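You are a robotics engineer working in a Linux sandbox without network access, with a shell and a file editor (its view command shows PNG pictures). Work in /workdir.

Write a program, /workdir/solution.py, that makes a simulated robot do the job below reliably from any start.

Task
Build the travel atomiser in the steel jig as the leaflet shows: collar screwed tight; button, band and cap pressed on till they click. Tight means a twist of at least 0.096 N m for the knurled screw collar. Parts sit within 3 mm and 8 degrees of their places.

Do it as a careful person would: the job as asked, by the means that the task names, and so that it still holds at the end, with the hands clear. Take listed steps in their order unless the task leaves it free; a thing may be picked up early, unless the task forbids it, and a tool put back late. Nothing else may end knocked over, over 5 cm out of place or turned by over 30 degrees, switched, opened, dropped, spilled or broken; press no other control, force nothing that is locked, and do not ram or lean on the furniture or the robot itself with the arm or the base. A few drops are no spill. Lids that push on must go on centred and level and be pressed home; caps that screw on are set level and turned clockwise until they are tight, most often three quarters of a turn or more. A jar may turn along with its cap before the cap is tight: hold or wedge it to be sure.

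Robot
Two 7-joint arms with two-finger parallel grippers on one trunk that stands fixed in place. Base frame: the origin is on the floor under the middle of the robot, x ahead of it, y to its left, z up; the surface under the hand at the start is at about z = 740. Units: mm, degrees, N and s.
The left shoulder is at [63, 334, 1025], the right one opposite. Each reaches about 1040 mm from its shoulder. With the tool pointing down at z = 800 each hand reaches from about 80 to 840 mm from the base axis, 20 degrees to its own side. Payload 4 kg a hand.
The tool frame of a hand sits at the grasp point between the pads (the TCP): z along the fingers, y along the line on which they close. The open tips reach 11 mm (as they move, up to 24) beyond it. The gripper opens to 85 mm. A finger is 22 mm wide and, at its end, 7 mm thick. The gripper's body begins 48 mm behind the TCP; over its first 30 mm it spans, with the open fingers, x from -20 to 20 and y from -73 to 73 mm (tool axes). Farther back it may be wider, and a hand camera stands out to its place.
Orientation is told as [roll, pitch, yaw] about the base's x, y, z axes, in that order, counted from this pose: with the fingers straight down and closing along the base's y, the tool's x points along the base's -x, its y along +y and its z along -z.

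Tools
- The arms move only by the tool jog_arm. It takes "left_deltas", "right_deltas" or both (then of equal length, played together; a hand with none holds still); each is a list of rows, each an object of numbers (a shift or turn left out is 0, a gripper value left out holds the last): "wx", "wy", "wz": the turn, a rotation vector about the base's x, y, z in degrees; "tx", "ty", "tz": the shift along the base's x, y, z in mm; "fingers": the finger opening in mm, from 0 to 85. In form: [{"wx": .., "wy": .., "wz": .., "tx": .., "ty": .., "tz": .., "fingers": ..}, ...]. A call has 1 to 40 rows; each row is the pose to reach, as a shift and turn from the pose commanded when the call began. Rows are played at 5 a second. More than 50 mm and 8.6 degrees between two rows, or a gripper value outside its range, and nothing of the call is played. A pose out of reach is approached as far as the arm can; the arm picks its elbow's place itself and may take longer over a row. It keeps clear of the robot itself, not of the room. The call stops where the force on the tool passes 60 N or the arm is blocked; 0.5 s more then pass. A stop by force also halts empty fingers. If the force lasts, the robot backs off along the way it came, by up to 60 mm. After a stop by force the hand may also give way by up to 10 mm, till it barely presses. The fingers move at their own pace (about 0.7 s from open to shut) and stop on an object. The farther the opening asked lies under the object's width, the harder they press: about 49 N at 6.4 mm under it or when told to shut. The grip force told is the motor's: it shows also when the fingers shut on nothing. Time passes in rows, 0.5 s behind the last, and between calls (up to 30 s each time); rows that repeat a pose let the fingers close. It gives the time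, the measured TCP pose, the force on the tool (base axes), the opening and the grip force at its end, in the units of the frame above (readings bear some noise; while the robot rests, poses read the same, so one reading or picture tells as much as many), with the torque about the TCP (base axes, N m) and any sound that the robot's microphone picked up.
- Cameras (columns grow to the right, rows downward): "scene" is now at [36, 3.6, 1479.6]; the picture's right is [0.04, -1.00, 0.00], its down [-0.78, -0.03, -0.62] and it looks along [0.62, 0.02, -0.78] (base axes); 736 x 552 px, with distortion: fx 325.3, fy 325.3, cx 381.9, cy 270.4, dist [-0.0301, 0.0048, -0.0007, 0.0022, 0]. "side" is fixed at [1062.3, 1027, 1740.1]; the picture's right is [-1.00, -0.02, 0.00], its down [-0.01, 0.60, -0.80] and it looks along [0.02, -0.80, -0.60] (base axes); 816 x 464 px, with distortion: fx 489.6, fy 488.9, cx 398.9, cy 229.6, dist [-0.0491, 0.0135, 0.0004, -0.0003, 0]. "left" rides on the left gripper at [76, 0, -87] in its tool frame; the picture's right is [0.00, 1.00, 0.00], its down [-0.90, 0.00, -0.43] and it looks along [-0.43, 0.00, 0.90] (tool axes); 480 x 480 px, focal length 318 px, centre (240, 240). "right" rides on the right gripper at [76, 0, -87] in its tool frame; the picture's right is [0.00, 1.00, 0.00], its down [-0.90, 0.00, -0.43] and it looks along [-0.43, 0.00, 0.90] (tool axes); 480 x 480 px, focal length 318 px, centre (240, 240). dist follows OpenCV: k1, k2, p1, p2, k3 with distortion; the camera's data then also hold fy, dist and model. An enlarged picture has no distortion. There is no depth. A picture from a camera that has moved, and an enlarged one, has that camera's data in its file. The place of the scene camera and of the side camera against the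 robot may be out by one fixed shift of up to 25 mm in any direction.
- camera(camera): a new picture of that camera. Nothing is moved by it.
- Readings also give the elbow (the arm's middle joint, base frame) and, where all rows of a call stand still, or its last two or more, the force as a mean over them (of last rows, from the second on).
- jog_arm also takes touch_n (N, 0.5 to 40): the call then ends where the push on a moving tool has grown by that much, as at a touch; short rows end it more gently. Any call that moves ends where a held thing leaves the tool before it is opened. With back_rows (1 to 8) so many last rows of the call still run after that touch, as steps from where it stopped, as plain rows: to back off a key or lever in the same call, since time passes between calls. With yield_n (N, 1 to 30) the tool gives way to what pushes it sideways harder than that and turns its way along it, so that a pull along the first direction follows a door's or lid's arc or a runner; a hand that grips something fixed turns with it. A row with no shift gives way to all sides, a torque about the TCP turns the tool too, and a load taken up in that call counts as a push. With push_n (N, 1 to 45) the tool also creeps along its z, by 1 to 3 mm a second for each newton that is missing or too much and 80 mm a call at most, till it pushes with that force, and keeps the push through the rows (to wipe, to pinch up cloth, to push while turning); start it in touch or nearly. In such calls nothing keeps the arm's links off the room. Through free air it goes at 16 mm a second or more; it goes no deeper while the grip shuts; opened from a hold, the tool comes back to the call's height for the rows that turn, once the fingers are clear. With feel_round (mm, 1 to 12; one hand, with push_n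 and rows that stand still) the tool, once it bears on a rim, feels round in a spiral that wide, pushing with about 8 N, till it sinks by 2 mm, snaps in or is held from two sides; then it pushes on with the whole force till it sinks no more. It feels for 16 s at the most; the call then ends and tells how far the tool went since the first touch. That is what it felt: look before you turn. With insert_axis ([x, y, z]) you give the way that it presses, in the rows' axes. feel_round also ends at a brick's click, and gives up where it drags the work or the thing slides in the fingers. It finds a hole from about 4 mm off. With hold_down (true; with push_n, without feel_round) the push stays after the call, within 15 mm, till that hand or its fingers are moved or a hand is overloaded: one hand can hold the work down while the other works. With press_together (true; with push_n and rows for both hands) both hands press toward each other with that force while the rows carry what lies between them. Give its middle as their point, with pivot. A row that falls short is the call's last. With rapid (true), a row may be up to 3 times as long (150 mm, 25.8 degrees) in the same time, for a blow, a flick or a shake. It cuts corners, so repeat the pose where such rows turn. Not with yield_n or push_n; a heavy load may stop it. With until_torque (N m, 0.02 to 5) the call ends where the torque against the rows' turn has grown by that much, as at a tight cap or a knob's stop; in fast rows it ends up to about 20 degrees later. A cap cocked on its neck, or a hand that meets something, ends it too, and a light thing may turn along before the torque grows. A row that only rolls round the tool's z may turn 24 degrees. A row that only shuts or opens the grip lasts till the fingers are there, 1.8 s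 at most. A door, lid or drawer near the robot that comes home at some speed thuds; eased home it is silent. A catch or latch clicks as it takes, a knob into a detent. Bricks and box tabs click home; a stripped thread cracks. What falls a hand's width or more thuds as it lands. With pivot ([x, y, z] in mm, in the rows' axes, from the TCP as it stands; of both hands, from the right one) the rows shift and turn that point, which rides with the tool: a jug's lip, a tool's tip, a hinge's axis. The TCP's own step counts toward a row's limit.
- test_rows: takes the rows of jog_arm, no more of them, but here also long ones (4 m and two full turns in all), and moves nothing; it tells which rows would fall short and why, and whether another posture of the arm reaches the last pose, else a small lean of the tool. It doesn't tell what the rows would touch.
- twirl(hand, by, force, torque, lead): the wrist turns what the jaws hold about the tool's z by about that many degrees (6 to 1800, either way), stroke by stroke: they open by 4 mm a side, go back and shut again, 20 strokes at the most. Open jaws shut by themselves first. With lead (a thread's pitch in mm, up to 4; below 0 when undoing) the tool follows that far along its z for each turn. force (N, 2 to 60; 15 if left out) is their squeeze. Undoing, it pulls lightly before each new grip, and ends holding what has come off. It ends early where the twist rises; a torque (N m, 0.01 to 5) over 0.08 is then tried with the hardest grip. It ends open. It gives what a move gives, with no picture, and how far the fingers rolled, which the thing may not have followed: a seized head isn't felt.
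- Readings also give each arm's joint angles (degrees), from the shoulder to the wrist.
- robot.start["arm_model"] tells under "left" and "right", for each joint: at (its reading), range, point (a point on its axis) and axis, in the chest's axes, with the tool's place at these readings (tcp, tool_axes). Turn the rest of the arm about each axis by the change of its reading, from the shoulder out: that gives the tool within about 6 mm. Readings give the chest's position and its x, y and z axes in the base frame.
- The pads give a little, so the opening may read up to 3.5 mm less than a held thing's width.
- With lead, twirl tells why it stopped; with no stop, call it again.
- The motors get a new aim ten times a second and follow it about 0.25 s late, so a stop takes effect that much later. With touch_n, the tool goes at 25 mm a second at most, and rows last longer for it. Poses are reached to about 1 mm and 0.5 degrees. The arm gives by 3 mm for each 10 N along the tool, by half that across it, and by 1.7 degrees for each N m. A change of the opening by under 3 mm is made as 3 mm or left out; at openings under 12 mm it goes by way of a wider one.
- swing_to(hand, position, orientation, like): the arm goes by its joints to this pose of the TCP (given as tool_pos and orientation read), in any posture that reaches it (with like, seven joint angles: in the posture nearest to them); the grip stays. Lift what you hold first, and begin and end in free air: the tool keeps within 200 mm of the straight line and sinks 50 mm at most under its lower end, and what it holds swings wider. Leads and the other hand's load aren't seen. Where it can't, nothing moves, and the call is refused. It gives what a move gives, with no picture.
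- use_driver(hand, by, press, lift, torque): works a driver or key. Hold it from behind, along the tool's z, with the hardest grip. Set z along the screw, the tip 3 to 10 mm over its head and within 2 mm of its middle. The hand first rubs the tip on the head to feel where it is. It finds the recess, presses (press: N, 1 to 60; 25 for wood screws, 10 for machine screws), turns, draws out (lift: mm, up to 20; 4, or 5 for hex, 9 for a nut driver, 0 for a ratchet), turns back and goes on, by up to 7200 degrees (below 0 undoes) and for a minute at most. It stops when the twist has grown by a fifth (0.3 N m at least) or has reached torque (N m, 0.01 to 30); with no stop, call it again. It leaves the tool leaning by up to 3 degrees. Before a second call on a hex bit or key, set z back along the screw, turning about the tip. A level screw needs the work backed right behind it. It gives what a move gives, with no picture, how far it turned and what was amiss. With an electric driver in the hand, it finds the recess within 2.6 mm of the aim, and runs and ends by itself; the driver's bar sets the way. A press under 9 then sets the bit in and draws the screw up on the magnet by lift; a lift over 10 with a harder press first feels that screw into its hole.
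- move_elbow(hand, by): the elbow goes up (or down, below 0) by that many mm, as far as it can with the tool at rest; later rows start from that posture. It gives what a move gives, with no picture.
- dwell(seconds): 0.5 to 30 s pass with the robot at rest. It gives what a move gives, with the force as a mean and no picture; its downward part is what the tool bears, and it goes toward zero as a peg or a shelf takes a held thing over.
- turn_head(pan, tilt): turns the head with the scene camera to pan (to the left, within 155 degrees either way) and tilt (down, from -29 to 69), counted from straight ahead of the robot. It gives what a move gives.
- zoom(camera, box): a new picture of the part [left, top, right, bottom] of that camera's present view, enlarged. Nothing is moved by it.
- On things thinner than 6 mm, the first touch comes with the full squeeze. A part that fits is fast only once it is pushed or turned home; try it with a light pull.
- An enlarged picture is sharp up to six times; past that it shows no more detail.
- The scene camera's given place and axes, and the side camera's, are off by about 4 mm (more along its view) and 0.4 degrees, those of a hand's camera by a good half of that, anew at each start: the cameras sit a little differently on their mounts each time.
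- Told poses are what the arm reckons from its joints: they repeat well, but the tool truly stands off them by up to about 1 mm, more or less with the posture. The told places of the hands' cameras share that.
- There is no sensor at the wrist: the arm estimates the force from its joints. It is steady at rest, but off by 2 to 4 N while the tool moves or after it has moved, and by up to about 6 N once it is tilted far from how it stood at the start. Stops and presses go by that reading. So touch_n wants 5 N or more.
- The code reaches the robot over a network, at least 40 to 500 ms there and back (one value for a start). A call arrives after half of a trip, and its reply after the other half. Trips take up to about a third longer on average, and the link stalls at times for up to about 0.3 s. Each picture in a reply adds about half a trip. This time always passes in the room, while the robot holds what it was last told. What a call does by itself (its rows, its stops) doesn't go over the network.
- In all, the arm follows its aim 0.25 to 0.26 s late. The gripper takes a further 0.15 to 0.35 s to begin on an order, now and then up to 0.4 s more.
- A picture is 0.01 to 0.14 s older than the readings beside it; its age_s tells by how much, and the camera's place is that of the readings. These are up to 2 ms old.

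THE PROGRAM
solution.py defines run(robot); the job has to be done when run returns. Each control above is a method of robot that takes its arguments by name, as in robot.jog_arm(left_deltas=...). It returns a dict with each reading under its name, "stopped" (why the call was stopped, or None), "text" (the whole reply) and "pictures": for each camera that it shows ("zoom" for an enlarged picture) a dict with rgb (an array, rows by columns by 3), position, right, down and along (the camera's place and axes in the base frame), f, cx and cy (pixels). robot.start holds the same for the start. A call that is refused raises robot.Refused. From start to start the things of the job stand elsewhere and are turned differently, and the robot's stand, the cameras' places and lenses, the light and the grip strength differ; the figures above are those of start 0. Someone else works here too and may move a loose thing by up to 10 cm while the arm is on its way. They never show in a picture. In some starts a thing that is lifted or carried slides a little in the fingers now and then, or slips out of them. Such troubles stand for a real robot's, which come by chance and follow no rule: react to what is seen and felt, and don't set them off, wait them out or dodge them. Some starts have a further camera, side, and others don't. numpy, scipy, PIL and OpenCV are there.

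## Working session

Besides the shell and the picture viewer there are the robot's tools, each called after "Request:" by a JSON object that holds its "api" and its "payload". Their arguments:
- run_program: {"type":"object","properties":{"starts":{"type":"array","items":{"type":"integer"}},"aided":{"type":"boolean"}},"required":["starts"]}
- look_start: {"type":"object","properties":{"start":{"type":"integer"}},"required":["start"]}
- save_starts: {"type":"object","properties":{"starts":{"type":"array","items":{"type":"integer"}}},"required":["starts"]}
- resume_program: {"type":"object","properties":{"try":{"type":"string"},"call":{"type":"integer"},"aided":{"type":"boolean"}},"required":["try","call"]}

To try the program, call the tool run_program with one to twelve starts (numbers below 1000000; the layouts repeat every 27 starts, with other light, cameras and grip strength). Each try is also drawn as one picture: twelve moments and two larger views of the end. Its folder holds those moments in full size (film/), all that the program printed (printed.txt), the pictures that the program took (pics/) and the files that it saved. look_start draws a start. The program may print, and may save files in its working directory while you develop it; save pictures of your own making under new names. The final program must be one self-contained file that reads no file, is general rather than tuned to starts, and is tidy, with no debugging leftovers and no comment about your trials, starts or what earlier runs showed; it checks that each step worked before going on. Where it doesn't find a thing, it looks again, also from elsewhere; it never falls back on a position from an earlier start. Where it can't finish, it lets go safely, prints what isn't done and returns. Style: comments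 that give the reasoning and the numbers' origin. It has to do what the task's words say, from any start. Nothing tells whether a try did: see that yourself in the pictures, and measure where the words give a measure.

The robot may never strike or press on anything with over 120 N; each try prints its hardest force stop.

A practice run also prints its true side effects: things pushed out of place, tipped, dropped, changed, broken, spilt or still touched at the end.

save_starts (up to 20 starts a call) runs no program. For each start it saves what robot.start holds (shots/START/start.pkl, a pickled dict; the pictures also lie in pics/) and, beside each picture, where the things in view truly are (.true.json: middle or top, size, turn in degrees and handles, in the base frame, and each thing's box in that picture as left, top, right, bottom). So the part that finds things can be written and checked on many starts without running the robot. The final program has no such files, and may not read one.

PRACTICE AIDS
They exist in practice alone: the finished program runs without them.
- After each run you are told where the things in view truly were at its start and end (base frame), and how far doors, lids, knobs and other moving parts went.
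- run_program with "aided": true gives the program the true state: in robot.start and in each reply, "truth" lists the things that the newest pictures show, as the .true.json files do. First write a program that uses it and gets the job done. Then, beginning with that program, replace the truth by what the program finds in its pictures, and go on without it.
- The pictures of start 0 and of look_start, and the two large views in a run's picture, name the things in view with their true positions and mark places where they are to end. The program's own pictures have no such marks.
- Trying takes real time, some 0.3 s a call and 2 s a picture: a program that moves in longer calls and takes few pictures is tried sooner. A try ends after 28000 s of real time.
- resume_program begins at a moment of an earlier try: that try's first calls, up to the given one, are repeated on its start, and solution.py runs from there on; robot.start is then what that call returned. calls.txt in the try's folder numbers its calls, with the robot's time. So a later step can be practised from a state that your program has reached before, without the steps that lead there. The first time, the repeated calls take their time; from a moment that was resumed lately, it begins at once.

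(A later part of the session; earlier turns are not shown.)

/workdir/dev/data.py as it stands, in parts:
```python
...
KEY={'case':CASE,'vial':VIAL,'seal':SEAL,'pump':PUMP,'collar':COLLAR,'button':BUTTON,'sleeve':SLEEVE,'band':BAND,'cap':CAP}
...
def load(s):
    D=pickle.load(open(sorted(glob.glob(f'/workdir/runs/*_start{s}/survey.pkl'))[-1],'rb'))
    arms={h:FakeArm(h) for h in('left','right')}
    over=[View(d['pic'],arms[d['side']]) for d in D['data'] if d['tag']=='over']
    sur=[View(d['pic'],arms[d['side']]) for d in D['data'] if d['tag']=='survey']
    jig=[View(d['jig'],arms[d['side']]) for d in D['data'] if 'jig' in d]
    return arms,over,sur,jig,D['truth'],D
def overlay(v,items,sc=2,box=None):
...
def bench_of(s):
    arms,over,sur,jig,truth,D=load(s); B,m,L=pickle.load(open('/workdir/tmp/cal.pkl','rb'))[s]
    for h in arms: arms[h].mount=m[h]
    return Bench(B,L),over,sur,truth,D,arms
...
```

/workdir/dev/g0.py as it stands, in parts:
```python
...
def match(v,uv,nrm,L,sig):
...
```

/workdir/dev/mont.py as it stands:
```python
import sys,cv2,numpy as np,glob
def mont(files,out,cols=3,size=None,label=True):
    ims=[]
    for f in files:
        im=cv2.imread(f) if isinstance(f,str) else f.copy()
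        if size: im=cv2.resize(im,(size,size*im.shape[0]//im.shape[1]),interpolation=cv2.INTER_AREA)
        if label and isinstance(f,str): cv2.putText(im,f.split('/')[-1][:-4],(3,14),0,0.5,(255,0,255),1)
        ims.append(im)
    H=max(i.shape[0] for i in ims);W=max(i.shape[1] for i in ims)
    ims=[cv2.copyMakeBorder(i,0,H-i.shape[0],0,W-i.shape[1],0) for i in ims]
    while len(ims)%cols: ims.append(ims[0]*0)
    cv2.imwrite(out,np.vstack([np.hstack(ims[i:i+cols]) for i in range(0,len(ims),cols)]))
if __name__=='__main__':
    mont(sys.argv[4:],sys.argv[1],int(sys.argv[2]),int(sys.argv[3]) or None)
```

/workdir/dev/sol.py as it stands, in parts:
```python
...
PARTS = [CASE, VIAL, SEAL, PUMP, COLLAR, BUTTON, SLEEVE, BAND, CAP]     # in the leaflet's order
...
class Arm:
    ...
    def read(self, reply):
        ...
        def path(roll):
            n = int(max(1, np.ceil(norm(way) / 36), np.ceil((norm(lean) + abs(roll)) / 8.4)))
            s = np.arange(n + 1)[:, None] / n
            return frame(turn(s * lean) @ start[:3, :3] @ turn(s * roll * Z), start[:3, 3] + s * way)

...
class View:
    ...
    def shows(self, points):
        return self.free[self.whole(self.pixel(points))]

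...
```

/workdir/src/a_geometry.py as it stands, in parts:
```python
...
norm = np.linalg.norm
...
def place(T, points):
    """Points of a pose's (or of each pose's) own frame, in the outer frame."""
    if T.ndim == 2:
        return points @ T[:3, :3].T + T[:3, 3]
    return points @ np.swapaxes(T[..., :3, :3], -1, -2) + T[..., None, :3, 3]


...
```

```bash
cd /workdir; cat src/f_plan.py; cat tmp/d.py; cat dev/build.py dev/data.py dev/nolog.py
```

```text
# ---------------------------------------------------------------------------------------------
# Planning: grasps, viewpoints and the ways between them. Costs have no unit; 1 is a nuisance.
# ---------------------------------------------------------------------------------------------

PLAY = 3.0      # between each open pad and the part; the last look places a part to about 1 mm
LIFT = 65.0     # takes the pump's tube out of its post, and the fingers over any part
PITCHES = np.array([0, 6, 12, 20, 30, 40, 50, 60, 70, 80, 90, 120, 135])

Plan = namedtuple("Plan", "cost arm grasp start goal")      # the grasp is the tool's pose in the part's frame


@cache
def grasps(part):
    """The tool poses, in the part's frame, with which the pads can hold it, and their costs.

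    The jaws close across the part's axis. The fingers come from its top or pitch away from
    there, so that a part that lies can be stood up; beyond 90 degrees they can only turn it over.
    """
    low, high = part.wall
    heights = np.linspace(low + 1, high - 1, int(np.clip((high - low) / 2, 4, 12)))
    pitch, height, depth = grid(np.union1d(PITCHES, -PITCHES), heights, [0.8, 3, 6, 10, 15, 21]).T
    axes = DOWN @ turn(np.outer(pitch, Y))
    poses = frame(axes, np.outer(height, Z) - (tip(part.width) - depth)[:, None] * axes[:, :, 2])
    cell = (high - low) / 20 + 0.3
    _, distinct = np.unique(np.c_[pitch, np.round(poses[:, :3, 3] / cell)], axis=0, return_index=True)
    poses, pitch = poses[distinct], pitch[distinct]

    # How much of the wall the pads cover, 20 mm of its length being plenty. A round wall touches on a line.
    across = np.arange(0.5 - part.width / 2, part.width / 2) if part.solid.square else [0]
    wall = grid(across, [0], np.arange(low + 0.125, high, 0.25))
    x, _, z = np.moveaxis(place(inv(poses), wall), -1, 0)
    covered = (abs(x) < PAD_HALF - 0.5) & (z < tip(part.width) - 0.3) & (z > tip(part.width) - PAD_LONG + 3)
    cover = np.minimum(covered.sum(1) / (4 * min(high - low, 20) * min(len(across), 21)), 1)
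    lever = norm(covered @ wall / np.maximum(covered.sum(1), 1)[:, None] - part.solid.middle, axis=1)

    # The pads must stay 1.5 mm from a step in the wall, and the rest of the hand off the part.
    balls = hand_balls(part.width)
    gaps = np.min([part.solid.distance(place(poses, balls[:, :3]) + dz * Z) for dz in (-1.5, 1.5)], 0) - balls[:, 3]
    fits = (gaps[:, :PAD_BALLS].min(1) > -0.3) & (gaps[:, PAD_BALLS:].min(1) > -0.3) & (cover > 0.4)

    # Seen from straight over its top, a part shows little of how it is tilted in the fingers.
    end_on = angle(place(poses, HAND_CAMERA[None, :3, 3])[:, 0] - part.solid.middle, Z) < 15
    cost = (pitch / 50) ** 2 + 4 * (1 - cover) ** 2 + (lever / 60) ** 2 + 0.4 * end_on
    return poses[fits], cost[fits]


def jaws(part):
    """The hand's balls for both ends of its stroke on a part: round it with play, and shut on it."""
    return np.vstack([hand_balls(part.width - part.squeeze / 2)[:PAD_BALLS], hand_balls(part.width + 2 * PLAY)])


def gaps(bench, arm, tools, balls, things):
    """The least gap round the hand and forearm at each tool pose.

    Balls far behind the finger tips must keep up to 10 mm more, as they swing wider.
    """
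    forearm = arm.posture(tools)[1]
    wrist = tools[:, :3, 3] - WRIST * tools[:, :3, 2]
    points = np.concatenate([place(tools, balls[:, :3]), wrist[:, None] - forearm[:, None] * np.c_[[70, 140, 210]]], 1)
    radii = np.r_[balls[:, 3] + np.clip(-balls[:, 2] / 15, 0, 10), [60, 60, 60]]
    return bench.clearance(points, things, radii).min(1)


def way_out(tools):
    """The direction, nearest to straight up, in which the open pads slide off what they hold."""
    closing = tools[..., :3, 1]
    return unit(Z - closing * closing[..., 2:])


def reach_costs(bench, arm, tools, balls, lift, things):
    """The cost of bringing the hand to each tool pose from `lift` mm above, and back."""
    out = way_out(tools)
    cost = np.maximum(arm.strain(tools), arm.strain(shift(lift * out) @ tools))
    cost[(tools[..., 2, 2] > 0.1) | (out[..., 2] < 0.7)] = np.inf
    for height, wanted in ((0, 7), (lift, 15), (0.15 * lift, 7), (0.35 * lift, 7), (0.65 * lift, 7)):
        open_ = np.isfinite(cost)
        if open_.any():
            gap = gaps(bench, arm, shift(height * out[open_]) @ tools[open_], balls, things)
            cost[open_] += np.where(gap > 0.6, 0.5 * np.maximum(1 - gap / wanted, 0) ** 2, np.inf)
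    return cost


def cheapest(bench, arm, part, poses, held_by, lift, extra=0.0):
    """For each grasp: the least cost of having the part at one of the poses, and that pose."""
    costs = reach_costs(bench, arm, poses[None] @ held_by[:, None], jaws(part), lift, bench.things(but=part)) + extra
    return costs.min(1), poses[costs.argmin(1)]


def headroom(bench, part):
    """How far over its resting place in the jig a part clears what is built, by 8 mm."""
    return bench.stack_top + 8 - part.seat - part.proud


def set_down_poses(bench, part):
    """Free places on the board for the part, standing or lying, and how ill each suits the next grasp."""
    room = bench.board @ shift(grid(np.arange(-75, 76, 15), np.arange(-180, 181, 20), [0]))
    gap = np.min([norm((room[:, :3, 3] - place(at, solid.middle))[:, :2], axis=1) - solid.radius
                  for solid, at in bench.things(but=part)], 0) - part.solid.radius
    worth = np.minimum(gap, 45) - 0.1 * abs(room[:, 0, 3] - 640) - 0.03 * abs(room[:, 1, 3])
    spots = []
    for i in np.argsort(-worth):
        if gap[i] > 5 and len(spots) < 5 and all(norm(room[i, :3, 3] - spot) > 70 for spot in spots):
            spots.append(room[i, :3, 3])
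    level = attitudes(part, True)
    level = level[level[:, 2, 2] == 0][::3]
    if part is not PUMP:
        level = np.vstack([level, spin(np.arange(0, 360, 30))])
    level = np.vstack([level, level @ spin(180)])
    poses = (shift(np.reshape(spots, (-1, 1, 3))) @ level).reshape(-1, 4, 4)
    # Standing is best. A part that lies is best taken from its top's side, so that should face the robot.
    return poses, np.where(poses[:, 2, 2] > 0.5, 0, 2 + 1.5 * poses[:, 0, 2])


def plan_move(bench, arms, part, into_jig):
    """The best way to take a part from where it lies, into the jig or else to a free place."""
    plans = []
    for arm in arms:
        held_by, cost = grasps(part)
        taking, starts = cheapest(bench, arm, part, bench.loose[part] @ part.twins, held_by, LIFT)
        best = np.argsort(cost + taking)[:np.isfinite(taking).sum()]
        if into_jig:
            goals = bench.jig @ shift((part.seat + part.proud) * Z) @ part.spins
            lift, extra = max(headroom(bench, part), 50), 0.0
        else:
            (goals, extra), lift, best = set_down_poses(bench, part), LIFT, best[::len(best) // 40 + 1]
        if len(best) and len(goals):
            leaving, goals = cheapest(bench, arm, part, goals, held_by[best], lift, extra)
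            total = (cost + taking)[best] + leaving
            i = total.argmin()
            plans.append(Plan(total[i], arm, held_by[best[i]], starts[best[i]], goals[i]))
    return min(plans, key=lambda plan: plan.cost, default=Plan(np.inf, None, None, None, None))


def sight(tool, opening, points, things):
    """The share of the points that the hand's camera would see from this tool pose."""
    camera = tool @ HAND_CAMERA
    rays = place(inv(camera), points)
    seen = (abs(rays[:, :2]) < 0.9 * HAND_SIZE / 2 / HAND_F * rays[:, 2:]).all(1)
    balls = hand_balls(opening)
    balls = balls[balls[:, 2] > -70]
    passing = norm(np.cross(unit(rays)[:, None], place(inv(HAND_CAMERA), balls[:, :3])), axis=-1)
    seen &= (passing > balls[:, 3] + 3).all(1)
    for solid, at in things:
        seen &= ~solid.hides(place(inv(at), points), place(inv(at), camera[:3, 3]))
    return seen.mean()


def viewpoint(bench, arm, points, toward, distance, but=None):
    """A tool pose from which the camera sees the points well, as nearly from `toward` as can be."""
    target = points.mean(0)
    sides = Wires.SIDES[(Wires.SIDES[:, 2] > 0.5) & (angle(Wires.SIDES, toward) < 40)]
    sides, azimuths = np.repeat(sides, 12, 0), np.tile(np.arange(0, 360, 30), len(sides))
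    tools = looking(target + distance * sides, target, azimuths)
    turning = abs(arm.posture(tools)[3] - arm.posture(arm.aim)[3]) + angle(tools[:, :3, 2], arm.aim[:3, 2])
    cost = arm.strain(tools) + (angle(sides, toward) / 12) ** 2 + turning / 200 + (angle(tools[:, :3, 2], -Z) / 45) ** 2
    cost[gaps(bench, arm, tools, hand_balls(WIDE_OPEN), bench.things()) < 20] = np.inf
    best = np.argsort(cost)[:min(np.isfinite(cost).sum(), 40)]
    if not len(best):
        raise Trouble(f"the {arm.side} hand finds no place to look from")
    return tools[min(best, key=lambda i: cost[i] - 10 * sight(tools[i], WIDE_OPEN, points, bench.things(but)))]


def routes(bench, arm, goal):
    """Clear ways to a tool pose, the best first: straight, or up, across at some height and down."""
    balls = np.vstack([hand_balls(arm.width), hand_balls(arm.opening)])
    if arm.part:
        balls = np.vstack([balls, np.c_[place(arm.part_pose, arm.part.sketch.hull), np.zeros(len(arm.part.sketch.hull))]])
    things = bench.things(but=arm.part)
    ends = np.array([arm.aim, goal])
    tightest = min(gaps(bench, arm, ends, balls, things).min() - 2, 15)
    limit = max(REACH - 8, *norm(arm.posture(ends)[0], axis=1))

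    def within_reach(path):
        wrist = arm.posture(np.array(path))[0]
        level = wrist * [1, 1, 0]
        excess = np.maximum(norm(level, axis=1) - np.sqrt(np.maximum(limit ** 2 - wrist[:, 2] ** 2, 0)), 0)
        return list(shift(-unit(level) * excess[:, None]) @ path)

    found = []
    for height in bench.board[2, 3] + np.array([0, 130, 170, 210, 250, 300, 350, 410]):
        up, over = (shift(max(height - T[2, 3], 0) * Z) @ T for T in ends)
        # The arm lags by a row and would cut the corners, were they not repeated.
        rising = line(arm.aim, up, 150) + [up] if up[2, 3] > arm.aim[2, 3] else []
        sinking = [over] + line(over, goal, 150) if over[2, 3] > goal[2, 3] else []
        across = arm.across(up, over)
        path = within_reach(rising + across + sinking)
        fine = np.array([T for a, b in zip([arm.aim] + path, path) for T in line(a, b, 60)])
        gap = gaps(bench, arm, fine, balls, things)
        steps = norm(np.diff([T[:3, 3] for T in [arm.aim] + path], axis=0), axis=1)
        if gap.min() > tightest and steps.max() < 49 and np.isfinite(arm.strain(fine[3:])).all():
            found.append((len(path) + (np.maximum(30 - gap, 0) / 10).sum(), path))
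    return [path for _, path in sorted(found, key=lambda route: route[0])]
import sys; sys.path.insert(0,'/workdir/dev')
from data import *
class R: start=pickle.load(open('shots/0/start.pkl','rb'))
arms=[Arm(R,'left'),Arm(R,'right')]
print([(p.name,len(grasps(p)[0])) for p in PARTS])
def pitch(G): return np.degrees(np.arctan2(G[2,0],-G[2,2]))
for s in map(int,sys.argv[1:]):
    B,m,L=pickle.load(open('tmp/cal.pkl','rb'))[s]; b=Bench(B,L); lo=pickle.load(open(f'tmp/loose{s}.pkl','rb')); b.loose={p:lo[p.name] for p in PARTS}
    for p in POSTS: b.loose[p]=B@POSTS[p][1]@shift(POSTS[p][2]*Z)
    o='%2d '%s; t=time.time()
    for p in PARTS:
        pl=plan_move(b,arms,p,True)
        o+='%s %s %.1f %.0f'%(p.name[-6:],pl.arm.side[0],pl.cost,pitch(pl.grasp)) if np.isfinite(pl.cost) else p.name+' NONE'
        if pl.cost>5:
            q=plan_move(b,arms,p,False); o+=' [%.1f]'%q.cost
        o+=' | '
        del b.loose[p]; b.built[p]=shift(p.seat*Z)
    print(o,'%.0fs'%(time.time()-t),flush=True)
import sys,glob,re
src=''.join(open(f).read() for f in sorted(glob.glob('/workdir/src/*.py')))
final='--final' in sys.argv
open('/workdir/dev/sol.py','w').write(src+open('/workdir/dev/nolog.py').read())
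if final: src=''.join(l for l in src.splitlines(True) if not l.rstrip().endswith('#D'))
else:
    src+=open('/workdir/dev/log.py').read()
    for f in sys.argv[1:]: src+='\n\n'+open(f).read()
open('/workdir/solution.py','w').write(src)
import pickle,glob,sys,time,json,re
sys.path.insert(0,'/workdir/dev')
from sol import *
from mont import mont
np.set_printoptions(precision=2,suppress=True,linewidth=170)
KEY={'case':CASE,'vial':VIAL,'seal':SEAL,'pump':PUMP,'collar':COLLAR,'button':BUTTON,'sleeve':SLEEVE,'band':BAND,'cap':CAP}
class FakeArm:
    def __init__(s,side): s.side=side; s.mount=np.eye(4); s.width=85.2; s.sign=1 if side=='left' else -1
def starts(): return sorted({int(f.split('start')[1].split('/')[0]) for f in glob.glob('/workdir/runs/*/survey.pkl') if '022_' not in f})
def load(s):
    D=pickle.load(open(sorted(glob.glob(f'/workdir/runs/*_start{s}/survey.pkl'))[-1],'rb'))
    arms={h:FakeArm(h) for h in('left','right')}
    over=[View(d['pic'],arms[d['side']]) for d in D['data'] if d['tag']=='over']
    sur=[View(d['pic'],arms[d['side']]) for d in D['data'] if d['tag']=='survey']
    jig=[View(d['jig'],arms[d['side']]) for d in D['data'] if 'jig' in d]
    return arms,over,sur,jig,D['truth'],D
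def overlay(v,items,sc=2,box=None):
    im=cv2.resize(v.rgb[:,:,::-1],None,fx=sc,fy=sc,interpolation=cv2.INTER_CUBIC)
    for k,(shape,T) in enumerate(items):
        vis=shape.in_sight(place(inv(T),v.eye))
        for u in (v.pixel(place(T,shape.points[vis]))+.5)*sc-.5:
            if abs(u).max()<5000: cv2.circle(im,tuple(np.round(u*8).astype(int).tolist()),6,[(255,255,0),(255,0,255),(0,0,255),(255,0,0)][k%4],-1,cv2.LINE_AA,3)
    if box is not None:
        c=v.pixel(box[0])*sc; h=box[1]*v.scale(box[0])*sc; z=160/h
        im=cv2.warpAffine(im,np.array([[z,0,160-z*c[0]],[0,z,160-z*c[1]]]),(320,320),flags=cv2.INTER_AREA)
    return im
def pads_of(arms,D):
    return [find_pads(View(next(d for d in D['data'] if d['side']==h)['pic'],arms[h],True)) for h in arms]
def bench_of(s):
    arms,over,sur,jig,truth,D=load(s); B,m,L=pickle.load(open('/workdir/tmp/cal.pkl','rb'))[s]
    for h in arms: arms[h].mount=m[h]
    return Bench(B,L),over,sur,truth,D,arms
def err(part,T,t):
    return norm(place(T,part.solid.middle)-t['centre']),angle(T[:3,2],Z)

def log(*a): pass
def keep(*a,**k): pass
def off(*a): return ''
```

```bash
cd /workdir; cat dev/xlib.py; head -40 truth.txt; cat tmp/c.py; ls shots/0 shots/0/pics; cat shots/0/pics/*scene.true.json | head -c 2500
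```

```text
import pickle
np.set_printoptions(precision=1,suppress=True,linewidth=160)
KEY={'case':CASE,'vial':VIAL,'seal':SEAL,'pump':PUMP,'collar':COLLAR,'button':BUTTON,'sleeve':SLEEVE,'band':BAND,'cap':CAP}
class Spy:
    """wraps robot, remembers truth"""
    def __init__(s,r):
        s.r=r; s.start=dict(r.start); s.start.setdefault('arm_model',pickle.load(open('/workdir/shots/0/start.pkl','rb'))['arm_model']); s.Refused=r.Refused; s.truth={}; s.note(r.start)
    def note(s,rep):
        for t in rep.get('truth',[]) or []: s.truth[t['name'].split()[-1]]=t
        if rep.get('stopped') or (extra(rep['text']) and 'left_tool_pos' in rep and rep is not s.r.start): print('      >',[e[:130] for e in extra(rep['text'])])
        s.last=rep; return rep
    def __getattr__(s,n):
        f=getattr(s.r,n); return lambda *a,**k:s.note(f(*a,**k))
def extra(text):
    known=('t:','left_','right_','chest','head','left joints','right joints')
    return [l for l in text.split('\n') if not l.startswith(known)]
def brief(a,tag=''):
    print('  ',tag,'p',a.pose[:3,3],'F',a.force,'T',a.torque.round(3).tolist(),'w',a.width,'gf',a.robot.last.get(a.side+'_gripper_force'))
def tool(p,yaw,pitch=0): return frame(turn(Z*yaw)@DOWN@turn(Y*pitch),p)
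def spin_to(a,yaw,p):
    cur=heading(a.aim@frame(DOWN)); mid=120*a.sign
    cur=mid+wrap(cur-mid); yaw=mid+wrap(yaw-mid); p0=a.aim[:3,3]
    n=int(max(1,np.ceil(abs(yaw-cur)/8),np.ceil(norm(p-p0)/40)))
    a.play([tool(p0+(p-p0)*s,cur+(yaw-cur)*s) for s in np.arange(1,n+1)/n])
def zoom_at(a,P,half):
    T=a.pose@HAND_CAMERA; q=place(inv(T),np.array(P,float)); u=240+HAND_F*q[:2]/q[2]; h=min(240,max(40,HAND_F*half/q[2]))
    u=np.clip(u,h,480-h)
    return a.robot.zoom(camera=a.side,box=[float(x) for x in (*(u-h),*(u+h))])
def tr(r,*names):
    for n in names:
        t=r.truth[n]; print('   truth',n,{k:v for k,v in t.items() if k not in('name','box','boxes','size')})
JP=np.array([615,10,752.])
def pick(a,p,yaw,half,tipz,squeeze=3,up=130):
    P=np.r_[p[:2],tipz+tip(2*half)]
    a.move(shift(Z*(max(0,960-a.aim[2,3])))@a.aim)
    spin_to(a,yaw,np.r_[p[:2],960]); a.move_exactly(tool(P+30*Z,yaw),fingers=2*half+14); a.move_exactly(tool(P,yaw),100)
    a.set_fingers(max(0,2*half-squeeze)); brief(a,'grip')
    a.move(tool(P+8*Z,yaw),25); brief(a,'lift')
    a.move(tool(np.r_[p[:2],960],yaw))
def put(a,yaw,half,tipz,before,touch=8,over=3):
    P=np.r_[JP[:2],tipz+tip(2*half)]
    spin_to(a,yaw,np.r_[P[:2],960]); a.move_exactly(tool(P+before*Z,yaw)); brief(a,'hover')
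    zoom_at(a,P-Z*50,60)
    a.move(tool(P-over*Z,yaw),25,touch_n=touch); brief(a,'down (want %.1f)'%P[2])
    zoom_at(a,P-Z*30,45)
def leave(a,half):
    a.set_fingers(2*half+12); a.move(shift(Z*40)@a.aim,100); zoom_at(a,JP+Z*70,60); a.move(shift(Z*(960-a.aim[2,3]))@a.aim)
def C(r,n): return np.array(r.truth[n]['centre'])
def hover(a,name,onto,yaw,z):
    r=a.robot
    spin_to(a,yaw,np.r_[JP[:2],max(960,z+10)]); a.move_exactly(tool(np.r_[JP[:2],z],yaw)); 
    zoom_at(a,a.pose[:3,3]-Z*30,45); d=(C(r,onto)-C(r,name))*[1,1,0]; tr(r,name,onto)
    a.move_exactly(shift(d)@a.aim); zoom_at(a,a.pose[:3,3]-Z*30,45); tr(r,name); brief(a,'hover')
def steps(a,name,n,d,pics=()):
    for i in range(n):
        a.move(shift(-Z*d)@a.aim,25); 
        if i in pics: zoom_at(a,a.pose[:3,3]-Z*20,35)
        print('    step z %.1f aim %.1f'%(a.pose[2,3],a.aim[2,3]),'F',a.force,'w',a.width,a.robot.truth[name]['foot_top_z'],a.robot.truth[name]['tilt'])
--- 0 [509.0, 346.8, 1028.0] [448.8, -100.2, 1092.8] [0.0, 0.0, 0.0] [0.0, 0.0, 0.0] ['scene', 'right', 'left', 'side']
   atomiser leaflet             [387.0, 105.0, 873.0] [420.0, 193.0, 265.0] 92.0 0 [740.0, 1005.0] 
   atomiser parts board         [655.0, 90.0, 777.0] [440.0, 220.0, 74.0] 90.0 0 [740.0, 814.0] 
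   atomiser pump                [610.0, 260.0, 795.0] [16.0, 16.0, 79.0] 90.0 0 [756.0, 835.0] 
   copper trim band             [604.0, -226.0, 744.0] [37.0, 37.0, 9.0] -87.0 0 [740.0, 749.0] 
   knurled screw collar         [683.0, 331.0, 749.0] [22.0, 23.0, 18.0] -153.0 0 [740.0, 758.0] 
   leather case sleeve          [522.0, 126.0, 763.0] [36.0, 36.0, 33.0] -138.0 28 [740.0, 786.0] 
   neck seal                    [715.0, -10.0, 764.0] [15.0, 15.0, 10.0] 90.0 0 [759.0, 769.0] 
   spray button                 [627.0, 326.0, 747.0] [14.0, 14.0, 14.0] 152.0 0 [740.0, 754.0] 
   square atomiser case         [573.0, -62.0, 783.0] [34.0, 34.0, 62.0] 63.0 0 [752.0, 814.0] 
   square refill vial           [569.0, 190.0, 792.0] [23.0, 23.0, 80.0] -162.0 0 [752.0, 832.0] 
   steel atomiser jig           [685.0, 90.0, 764.0] [90.0, 90.0, 24.0] 90.0 0 [752.0, 776.0] 
   tall atomiser cap            [569.0, 269.0, 769.0] [34.0, 34.0, 63.0] 53.0 90 [752.0, 786.0] 
--- 1 [506.5, 195.6, 1027.3] [501.2, -210.0, 1013.7] [0.0, 0.0, 0.0] [0.0, 0.0, 0.0] ['scene', 'right', 'left', 'side']
   atomiser leaflet             [382.0, 32.0, 873.0] [420.0, 193.0, 265.0] 89.0 0 [740.0, 1005.0] 
   atomiser parts board         [655.0, -10.0, 777.0] [440.0, 220.0, 74.0] 90.0 0 [740.0, 814.0] 
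   atomiser pump                [610.0, 160.0, 795.0] [16.0, 16.0, 79.0] 90.0 0 [756.0, 835.0] 
   copper trim band             [715.0, -180.0, 756.0] [37.0, 37.0, 9.0] 90.0 0 [752.0, 761.0] 
   knurled screw collar         [677.0, 246.0, 749.0] [22.0, 23.0, 18.0] 5.0 0 [740.0, 758.0] 
   leather case sleeve          [522.0, -146.0, 763.0] [36.0, 36.0, 33.0] 141.0 16 [740.0, 785.0] 
   neck seal                    [715.0, -110.0, 764.0] [15.0, 15.0, 10.0] 90.0 0 [759.0, 769.0] 
   spray button                 [689.0, 197.0, 759.0] [14.0, 14.0, 14.0] 108.0 0 [752.0, 766.0] 
   square atomiser case         [663.0, -111.0, 783.0] [34.0, 34.0, 62.0] 1.0 0 [752.0, 814.0] 
   square refill vial           [564.0, -46.0, 792.0] [23.0, 23.0, 80.0] -71.0 0 [752.0, 832.0] 
   steel atomiser jig           [685.0, -10.0, 764.0] [90.0, 90.0, 24.0] 90.0 0 [752.0, 776.0] 
   tall atomiser cap            [663.0, 75.0, 769.0] [34.0, 34.0, 63.0] -1.0 90 [752.0, 786.0] 
--- 2 [497.2, 219.8, 1041.1] [400.9, -225.0, 1103.9] [0.0, -0.1, 0.1] [0.1, -0.1, 0.0] ['scene', 'right', 'left', 'side']
   atomiser leaflet             [390.0, -10.0, 873.0] [420.0, 193.0, 265.0] 90.0 0 [740.0, 1005.0] 
   atomiser parts board         [655.0, -10.0, 777.0] [440.0, 220.0, 74.0] 90.0 0 [740.0, 814.0] 
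   atomiser pump                [610.0, 160.0, 795.0] [16.0, 16.0, 79.0] 90.0 0 [756.0, 835.0] 
   copper trim band             [635.0, -273.0, 744.0] [37.0, 37.0, 9.0] -41.0 0 [740.0, 749.0] 
   knurled screw collar         [650.0, 235.0, 751.0] [22.0, 23.0, 18.0] -38.0 90 [740.0, 762.0] 
   leather case sleeve          [521.0, -99.0, 762.0] [36.0, 36.0, 33.0] -115.0 24 [740.0, 784.0] 
   neck seal                    [715.0, -110.0, 764.0] [15.0, 15.0, 10.0] 90.0 0 [759.0, 769.0] 
   spray button                 [572.0, 223.0, 747.0] [14.0, 14.0, 14.0] -172.0 0 [740.0, 754.0] 
   square atomiser case         [578.0, -170.0, 783.0] [34.0, 34.0, 62.0] -3.0 0 [752.0, 814.0] 
   square refill vial           [552.0, 108.0, 792.0] [23.0, 23.0, 80.0] -120.0 0 [752.0, 832.0] 
   steel atomiser jig           [685.0, -10.0, 764.0] [90.0, 90.0, 24.0] 90.0 0 [752.0, 776.0] 
   tall atomiser cap            [628.0, 84.0, 769.0] [34.0, 34.0, 63.0] 2.0 90 [752.0, 786.0] 
--- 3 [536.6, 88.4, 1007.6] [474.6, -385.5, 1051.4] [0.1, -0.1, 0.2] [0.0, -0.1, 0.1] ['scene', 'right', 'left', 'side']
import sys; sys.path.insert(0,'/workdir/dev')
from data import *
for s in map(int,sys.argv[1:]):
    b,over,sur,truth,D,arms=bench_of(s); views=over+sur
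    t=time.time(); opt=find_parts(b,views); o='%2d %2.0fs '%(s,time.time()-t); ch=share_out(opt)
    for k,part in KEY.items():
        if part not in b.loose: o+=k+' MISSING | '; continue
        e,tilt=err(part,b.loose[part],truth[k]); dt=abs(tilt-truth[k]['tilt'])
        if part.either_way_up: dt=min(dt,abs(180-tilt-truth[k]['tilt']))
        rest=[sh for sh,P in opt[part] if err(part,P,truth[k])[0]>8]
        o+='%s %.2f/%.2f%s | '%(k,ch[part][0],max(rest+[0]),' !%.0f,%.0f'%(e,dt) if e>3.5 or dt>6 else '')
    print(o,flush=True); pickle.dump({p.name:T for p,T in b.loose.items()},open(f'tmp/loose{s}.pkl','wb'))
shots/0:
pics
start.pkl

shots/0/pics:
000_left.json
000_left.png
000_left.true.json
000_right.json
000_right.png
000_right.true.json
000_scene.json
000_scene.png
000_scene.true.json
000_side.json
000_side.png
000_side.true.json
{"time_s": 0.0, "things": [{"name": "square atomiser case", "centre": [573.0, -62.0, 783.0], "size": [34.0, 34.0, 62.0], "yaw": 63.0, "tilt": 0, "foot_top_z": [752.0, 814.0], "box": [407, 264, 424, 291]}, {"name": "square refill vial", "centre": [569.0, 190.0, 792.0], "size": [23.0, 23.0, 80.0], "yaw": -162.0, "tilt": 0, "foot_top_z": [752.0, 832.0], "box": [314, 262, 327, 285]}, {"name": "neck seal", "centre": [715.0, -10.0, 764.0], "size": [15.0, 15.0, 10.0], "yaw": 90.0, "tilt": 0, "foot_top_z": [759.0, 769.0]}, {"name": "atomiser pump", "centre": [610.0, 260.0, 795.0], "size": [16.0, 16.0, 79.0], "yaw": 90.0, "tilt": 0, "foot_top_z": [756.0, 835.0], "box": [292, 249, 299, 257]}, {"name": "leather case sleeve", "centre": [522.0, 126.0, 763.0], "size": [36.0, 36.0, 33.0], "yaw": -138.0, "tilt": 28, "foot_top_z": [740.0, 786.0], "box": [332, 285, 355, 306]}, {"name": "knurled screw collar", "centre": [683.0, 331.0, 749.0], "size": [22.0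, 23.0, 18.0], "yaw": -153.0, "tilt": 0, "foot_top_z": [740.0, 758.0], "box": [277, 246, 286, 255]}, {"name": "spray button", "centre": [627.0, 326.0, 747.0], "size": [14.0, 14.0, 14.0], "yaw": 152.0, "tilt": 0, "foot_top_z": [740.0, 754.0], "box": [276, 262, 282, 269]}, {"name": "copper trim band", "centre": [604.0, -226.0, 744.0], "size": [37.0, 37.0, 9.0], "yaw": -87.0, "tilt": 0, "foot_top_z": [740.0, 749.0], "box": [466, 272, 482, 285]}, {"name": "tall atomiser cap", "centre": [569.0, 269.0, 769.0], "size": [34.0, 34.0, 63.0], "yaw": 53.0, "tilt": 90, "foot_top_z": [752.0, 786.0], "box": [280, 263, 305, 292]}, {"name": "atomiser leaflet", "centre": [387.0, 105.0, 873.0], "size": [420.0, 193.0, 265.0], "yaw": 92.0, "tilt": 0, "foot_top_z": [740.0, 1005.0], "box": [208, 306, 459, 387]}, {"name": "atomiser parts board", "centre": [655.0, 90.0, 777.0], "size": [440.0, 220.0, 74.0], "yaw": 90.0, "tilt": 0, "foot_top_z": [740.0, 814.0], "box": [278, 231, 441, 295]}, {"name": "steel atomiser jig", "centre": [685.0, 90.0, 764.0], "size": [90.0, 90.0, 24.0], "yaw": 90.0, "tilt": 0, "foot_top_z": [752.0, 776.0], "box": [345, 235, 378, 263]}]}
```

View /workdir/start0/pics/000_scene.png

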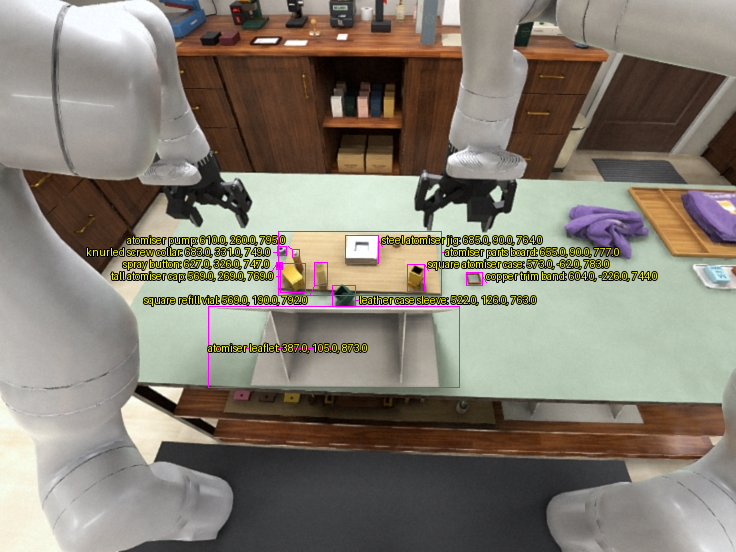

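```bash
cd /workdir; export OMP_NUM_THREADS=1 OPENBLAS_NUM_THREADS=1; python dev/build.py --final; python tmp/d.py 0 1 2 3 7 8 11 12 15 18 24; python - <<'E'
import re
for blk in open('truth.txt').read().split('--- ')[1:28]:
    L=blk.split('\n'); o=L[0].split()[0]
    for l in L[1:]:
        m=re.match(r'\s+(.*?)\s+\[(.*?)\] \[(.*?)\] (\S+) (\S+)',l)
        if not m: continue
        n=m.group(1).split()[-1]; c=[int(float(x)) for x in m.group(2).split(',')]
        if n in('jig',): o+=' jig %d,%d'%(c[0],c[1])
        elif n not in('leaflet','board','pump','seal') and int(m.group(5))>3 and not (n=='cap' and m.group(5)=='90'): o+=' %s t%s'%(n,m.group(5))
    print(o)
E
```

```text
[('case', 824), ('vial', 1214), ('neck seal', 575), ('pump', 64), ('collar', 1185), ('button', 816), ('sleeve', 1539), ('band', 574), ('cap', 1266)]
 0 case l 0.0 0 | vial l 1.6 0 | k seal l 2.3 6 | pump l 0.5 -6 | collar l 0.7 6 | button l 0.5 6 | sleeve l 0.9 -30 | band r 1.6 -20 | cap l 1.7 -60 |  6s
 1 case r 0.0 6 | vial r 1.7 6 | k seal r 1.7 6 | pump l 0.7 12 | collar l 0.8 12 | button l 0.5 12 | sleeve l 0.9 -30 | band r 1.1 6 | cap l 3.6 80 |  7s
 2 case r 0.0 6 | vial r 1.7 6 | k seal r 1.7 6 | pump l 0.7 12 | collar l 1.4 -40 | button l 0.9 12 | sleeve l 0.9 -30 | band r 1.9 12 | cap l 2.8 80 |  5s
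 3 case r 0.0 0 | vial r 1.5 0 | k seal r 1.0 0 | pump r 0.5 -6 | collar r 0.7 6 | button r 0.4 6 | sleeve r 0.9 -30 | band r 0.9 0 | cap l 1.6 -60 |  7s
 7 case NONE [inf] | vial NONE [1.0] | k seal r 2.6 6 | pump l 0.5 6 | collar l 0.7 6 | button l 0.6 6 | sleeve l 2.7 -60 | band r 1.1 12 | cap r 3.3 80 |  6s
 8 case l 0.0 0 | vial l 2.3 6 | k seal l 1.0 0 | pump r 0.5 0 | collar r 0.7 0 | button r 0.8 12 | sleeve l 0.9 -30 | band r 0.9 0 | cap l 1.1 -40 |  8s
11 case NONE [3.3] | vial l 2.1 6 | neck seal NONE [inf] | pump l 0.7 12 | collar l 0.8 12 | button l 1.9 -30 | sleeve r 0.9 -30 | band r 2.3 -30 | cap r 1.6 -60 |  6s
12 case r 0.1 12 | vial NONE [2.4] | k seal r 2.9 6 | pump r 0.9 12 | collar r 0.8 12 | button l 1.5 20 | sleeve l 0.9 -30 | band r 0.9 12 | cap r 1.0 -30 |  6s
15 case l 0.1 12 | vial l 2.2 6 | neck seal NONE [inf] | pump l 0.7 12 | collar l 0.8 12 | button l 3.2 -80 | sleeve l 1.2 -30 | band r 2.2 -30 | cap r 1.7 -60 |  5s
18 case l 0.7 -40 | vial r 1.5 0 | k seal l 1.0 0 | pump r 0.5 0 | collar r 0.6 0 | button NONE [inf] | sleeve r 1.0 -30 | band l 0.9 0 | cap NONE [inf] |  9s
24 case l 0.0 0 | vial NONE [3.9] | k seal l 1.0 0 | pump r 0.5 0 | collar l 0.7 0 | button r 1.9 -30 | sleeve l 0.9 -30 | band l 1.0 0 | cap l 4.9 -90 |  8s
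0 sleeve t28 jig 685,90
1 sleeve t16 jig 685,-10
2 collar t90 sleeve t24 jig 685,-10
3 jig 685,-110
4 jig 685,40
5 sleeve t22 jig 685,-10 cap t105
6 band t32 cap t80
7 sleeve t90 case t63 vial t48 jig 685,40
8 jig 615,10 cap t102
9 band t21
10 jig 685,-10
11 band t17 case t93 jig 735,90
12 band t18 vial t74 jig 735,-60
13 jig 685,-10 cap t79
14 sleeve t26
15 band t17 button t90
16 band t21 jig 685,40
17 band t17 collar t34 cap t98
18 case t23 jig 615,10 cap t98
19
20 button t90 jig 685,-60
21 jig 685,40 cap t80
22 band t20 jig 685,-10 cap t103
23 band t17 jig 685,-110 cap t81
24 vial t74 jig 615,10
25 band t21 jig 685,-10
26 case t22 jig 685,-60
```

```bash
cd /workdir; export OMP_NUM_THREADS=1 OPENBLAS_NUM_THREADS=1; cat > tmp/e.py <<'E'
import sys; sys.path.insert(0,'/workdir/dev')
from data import *
ims=[]
for s,names in ((7,['case']),(18,['button','cap'])):
    b,over,sur,truth,D,arms=bench_of(s); lo=pickle.load(open(f'tmp/loose{s}.pkl','rb'))
    for n in names:
        T=lo[n]; c=place(T,KEY[n].solid.middle); print(s,n,c,T[:3,2],truth[n])
        vs=sorted([v for v in sur if v.shows(c)],key=lambda v:norm(v.eye-c))[:3]
        for v in vs: ims.append(overlay(v,[(p.solid,lo[p.name]) for p in PARTS if p.name==n],4,(c,70)))
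cv2.imwrite('tmp/o.png',np.vstack([np.hstack(ims[i:i+3]) for i in range(0,len(ims),3)]))
E
python tmp/e.py; grep -A13 -- '--- 7 ' truth.txt;  grep -A13 -- '--- 18 ' truth.txt
```

```text
7 case [512.53  56.59 768.63] [-0.89  0.01  0.45] {'name': 'square atomiser case', 'centre': [514.0, 57.0, 769.0], 'size': [34.0, 34.0, 62.0], 'yaw': -91.0, 'tilt': 63, 'foot_top_z': [740.0, 798.0]}
18 button [ 653.49 -221.17  745.7 ] [-0.01 -0.09  1.  ] {'name': 'spray button', 'centre': [653.0, -220.0, 747.0], 'size': [14.0, 14.0, 14.0], 'yaw': 161.0, 'tilt': 0, 'foot_top_z': [740.0, 754.0]}
18 cap [ 768.97 -178.11  764.41] [ 0.45 -0.88 -0.16] {'name': 'tall atomiser cap', 'centre': [768.0, -177.0, 765.0], 'size': [34.0, 34.0, 63.0], 'yaw': 0.0, 'tilt': 98, 'foot_top_z': [740.0, 791.0]}
--- 7 [421.4, 183.3, 1069.6] [518.1, -163.2, 1024.9] [0.0, 0.0, -0.1] [0.0, 0.1, 0.1] ['scene', 'right', 'left', 'side']
   atomiser leaflet             [398.0, 46.0, 873.0] [420.0, 193.0, 265.0] 90.0 0 [740.0, 1005.0] 
   atomiser parts board         [655.0, 40.0, 777.0] [440.0, 220.0, 74.0] 90.0 0 [740.0, 814.0] 
   atomiser pump                [610.0, 210.0, 795.0] [16.0, 16.0, 79.0] 90.0 0 [756.0, 835.0] 
   copper trim band             [571.0, -229.0, 744.0] [37.0, 37.0, 9.0] -66.0 0 [740.0, 749.0] 
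   knurled screw collar         [603.0, 279.0, 749.0] [22.0, 23.0, 18.0] 101.0 0 [740.0, 758.0] 
   leather case sleeve          [519.0, -28.0, 758.0] [36.0, 36.0, 33.0] 102.0 90 [740.0, 776.0] 
   neck seal                    [715.0, -60.0, 764.0] [15.0, 15.0, 10.0] 90.0 0 [759.0, 769.0] 
   spray button                 [680.0, 110.0, 759.0] [14.0, 14.0, 14.0] -28.0 0 [752.0, 766.0] 
   square atomiser case         [514.0, 57.0, 769.0] [34.0, 34.0, 62.0] -91.0 63 [740.0, 798.0] 
   square refill vial           [501.0, 99.0, 775.0] [23.0, 23.0, 80.0] -91.0 48 [739.0, 810.0] 
   steel atomiser jig           [685.0, 40.0, 764.0] [90.0, 90.0, 24.0] 90.0 0 [752.0, 776.0] 
   tall atomiser cap            [657.0, -56.0, 769.0] [34.0, 34.0, 63.0] -23.0 90 [752.0, 786.0] 
--- 8 [488.1, 237.3, 1058.2] [438.5, -137.6, 1099.2] [0.1, 0.0, 0.0] [0.1, -0.1, -0.1] ['scene', 'right', 'left', 'side']
--- 18 [495.8, 222.5, 1061.7] [415.9, -197.3, 1077.9] [0.0, 0.0, 0.0] [0.1, -0.1, -0.1] ['scene', 'right', 'left', 'side']
   atomiser parts board         [645.0, 10.0, 777.0] [440.0, 220.0, 74.0] -90.0 0 [740.0, 814.0] 
   atomiser pump                [690.0, -160.0, 795.0] [16.0, 16.0, 79.0] -90.0 0 [756.0, 835.0] 
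   copper trim band             [628.0, 106.0, 756.0] [37.0, 37.0, 9.0] -103.0 0 [752.0, 761.0] 
   knurled screw collar         [627.0, -177.0, 761.0] [22.0, 23.0, 18.0] -35.0 0 [752.0, 770.0] 
   leather case sleeve          [718.0, 95.0, 768.0] [36.0, 36.0, 33.0] -19.0 0 [752.0, 785.0] 
   neck seal                    [585.0, 110.0, 764.0] [15.0, 15.0, 10.0] -90.0 0 [759.0, 769.0] 
   spray button                 [653.0, -220.0, 747.0] [14.0, 14.0, 14.0] 161.0 0 [740.0, 754.0] 
   square atomiser case         [785.0, 208.0, 775.0] [34.0, 34.0, 62.0] -149.0 23 [740.0, 810.0] 
   square refill vial           [661.0, -118.0, 792.0] [23.0, 23.0, 80.0] 73.0 0 [752.0, 832.0] 
   steel atomiser jig           [615.0, 10.0, 764.0] [90.0, 90.0, 24.0] -90.0 0 [752.0, 776.0] 
   tall atomiser cap            [768.0, -177.0, 765.0] [34.0, 34.0, 63.0] 0.0 98 [740.0, 791.0] 
--- 19 [434.9, 148.9, 1089.0] [465.1, -282.8, 1073.2] [0.0, 0.0, 0.0] [0.0, -0.1, -0.1] ['scene', 'right', 'left', 'side']
   atomiser leaflet             [438.0, -52.0, 873.0] [420.0, 193.0, 265.0] 91.0 0 [740.0, 1005.0] 
```

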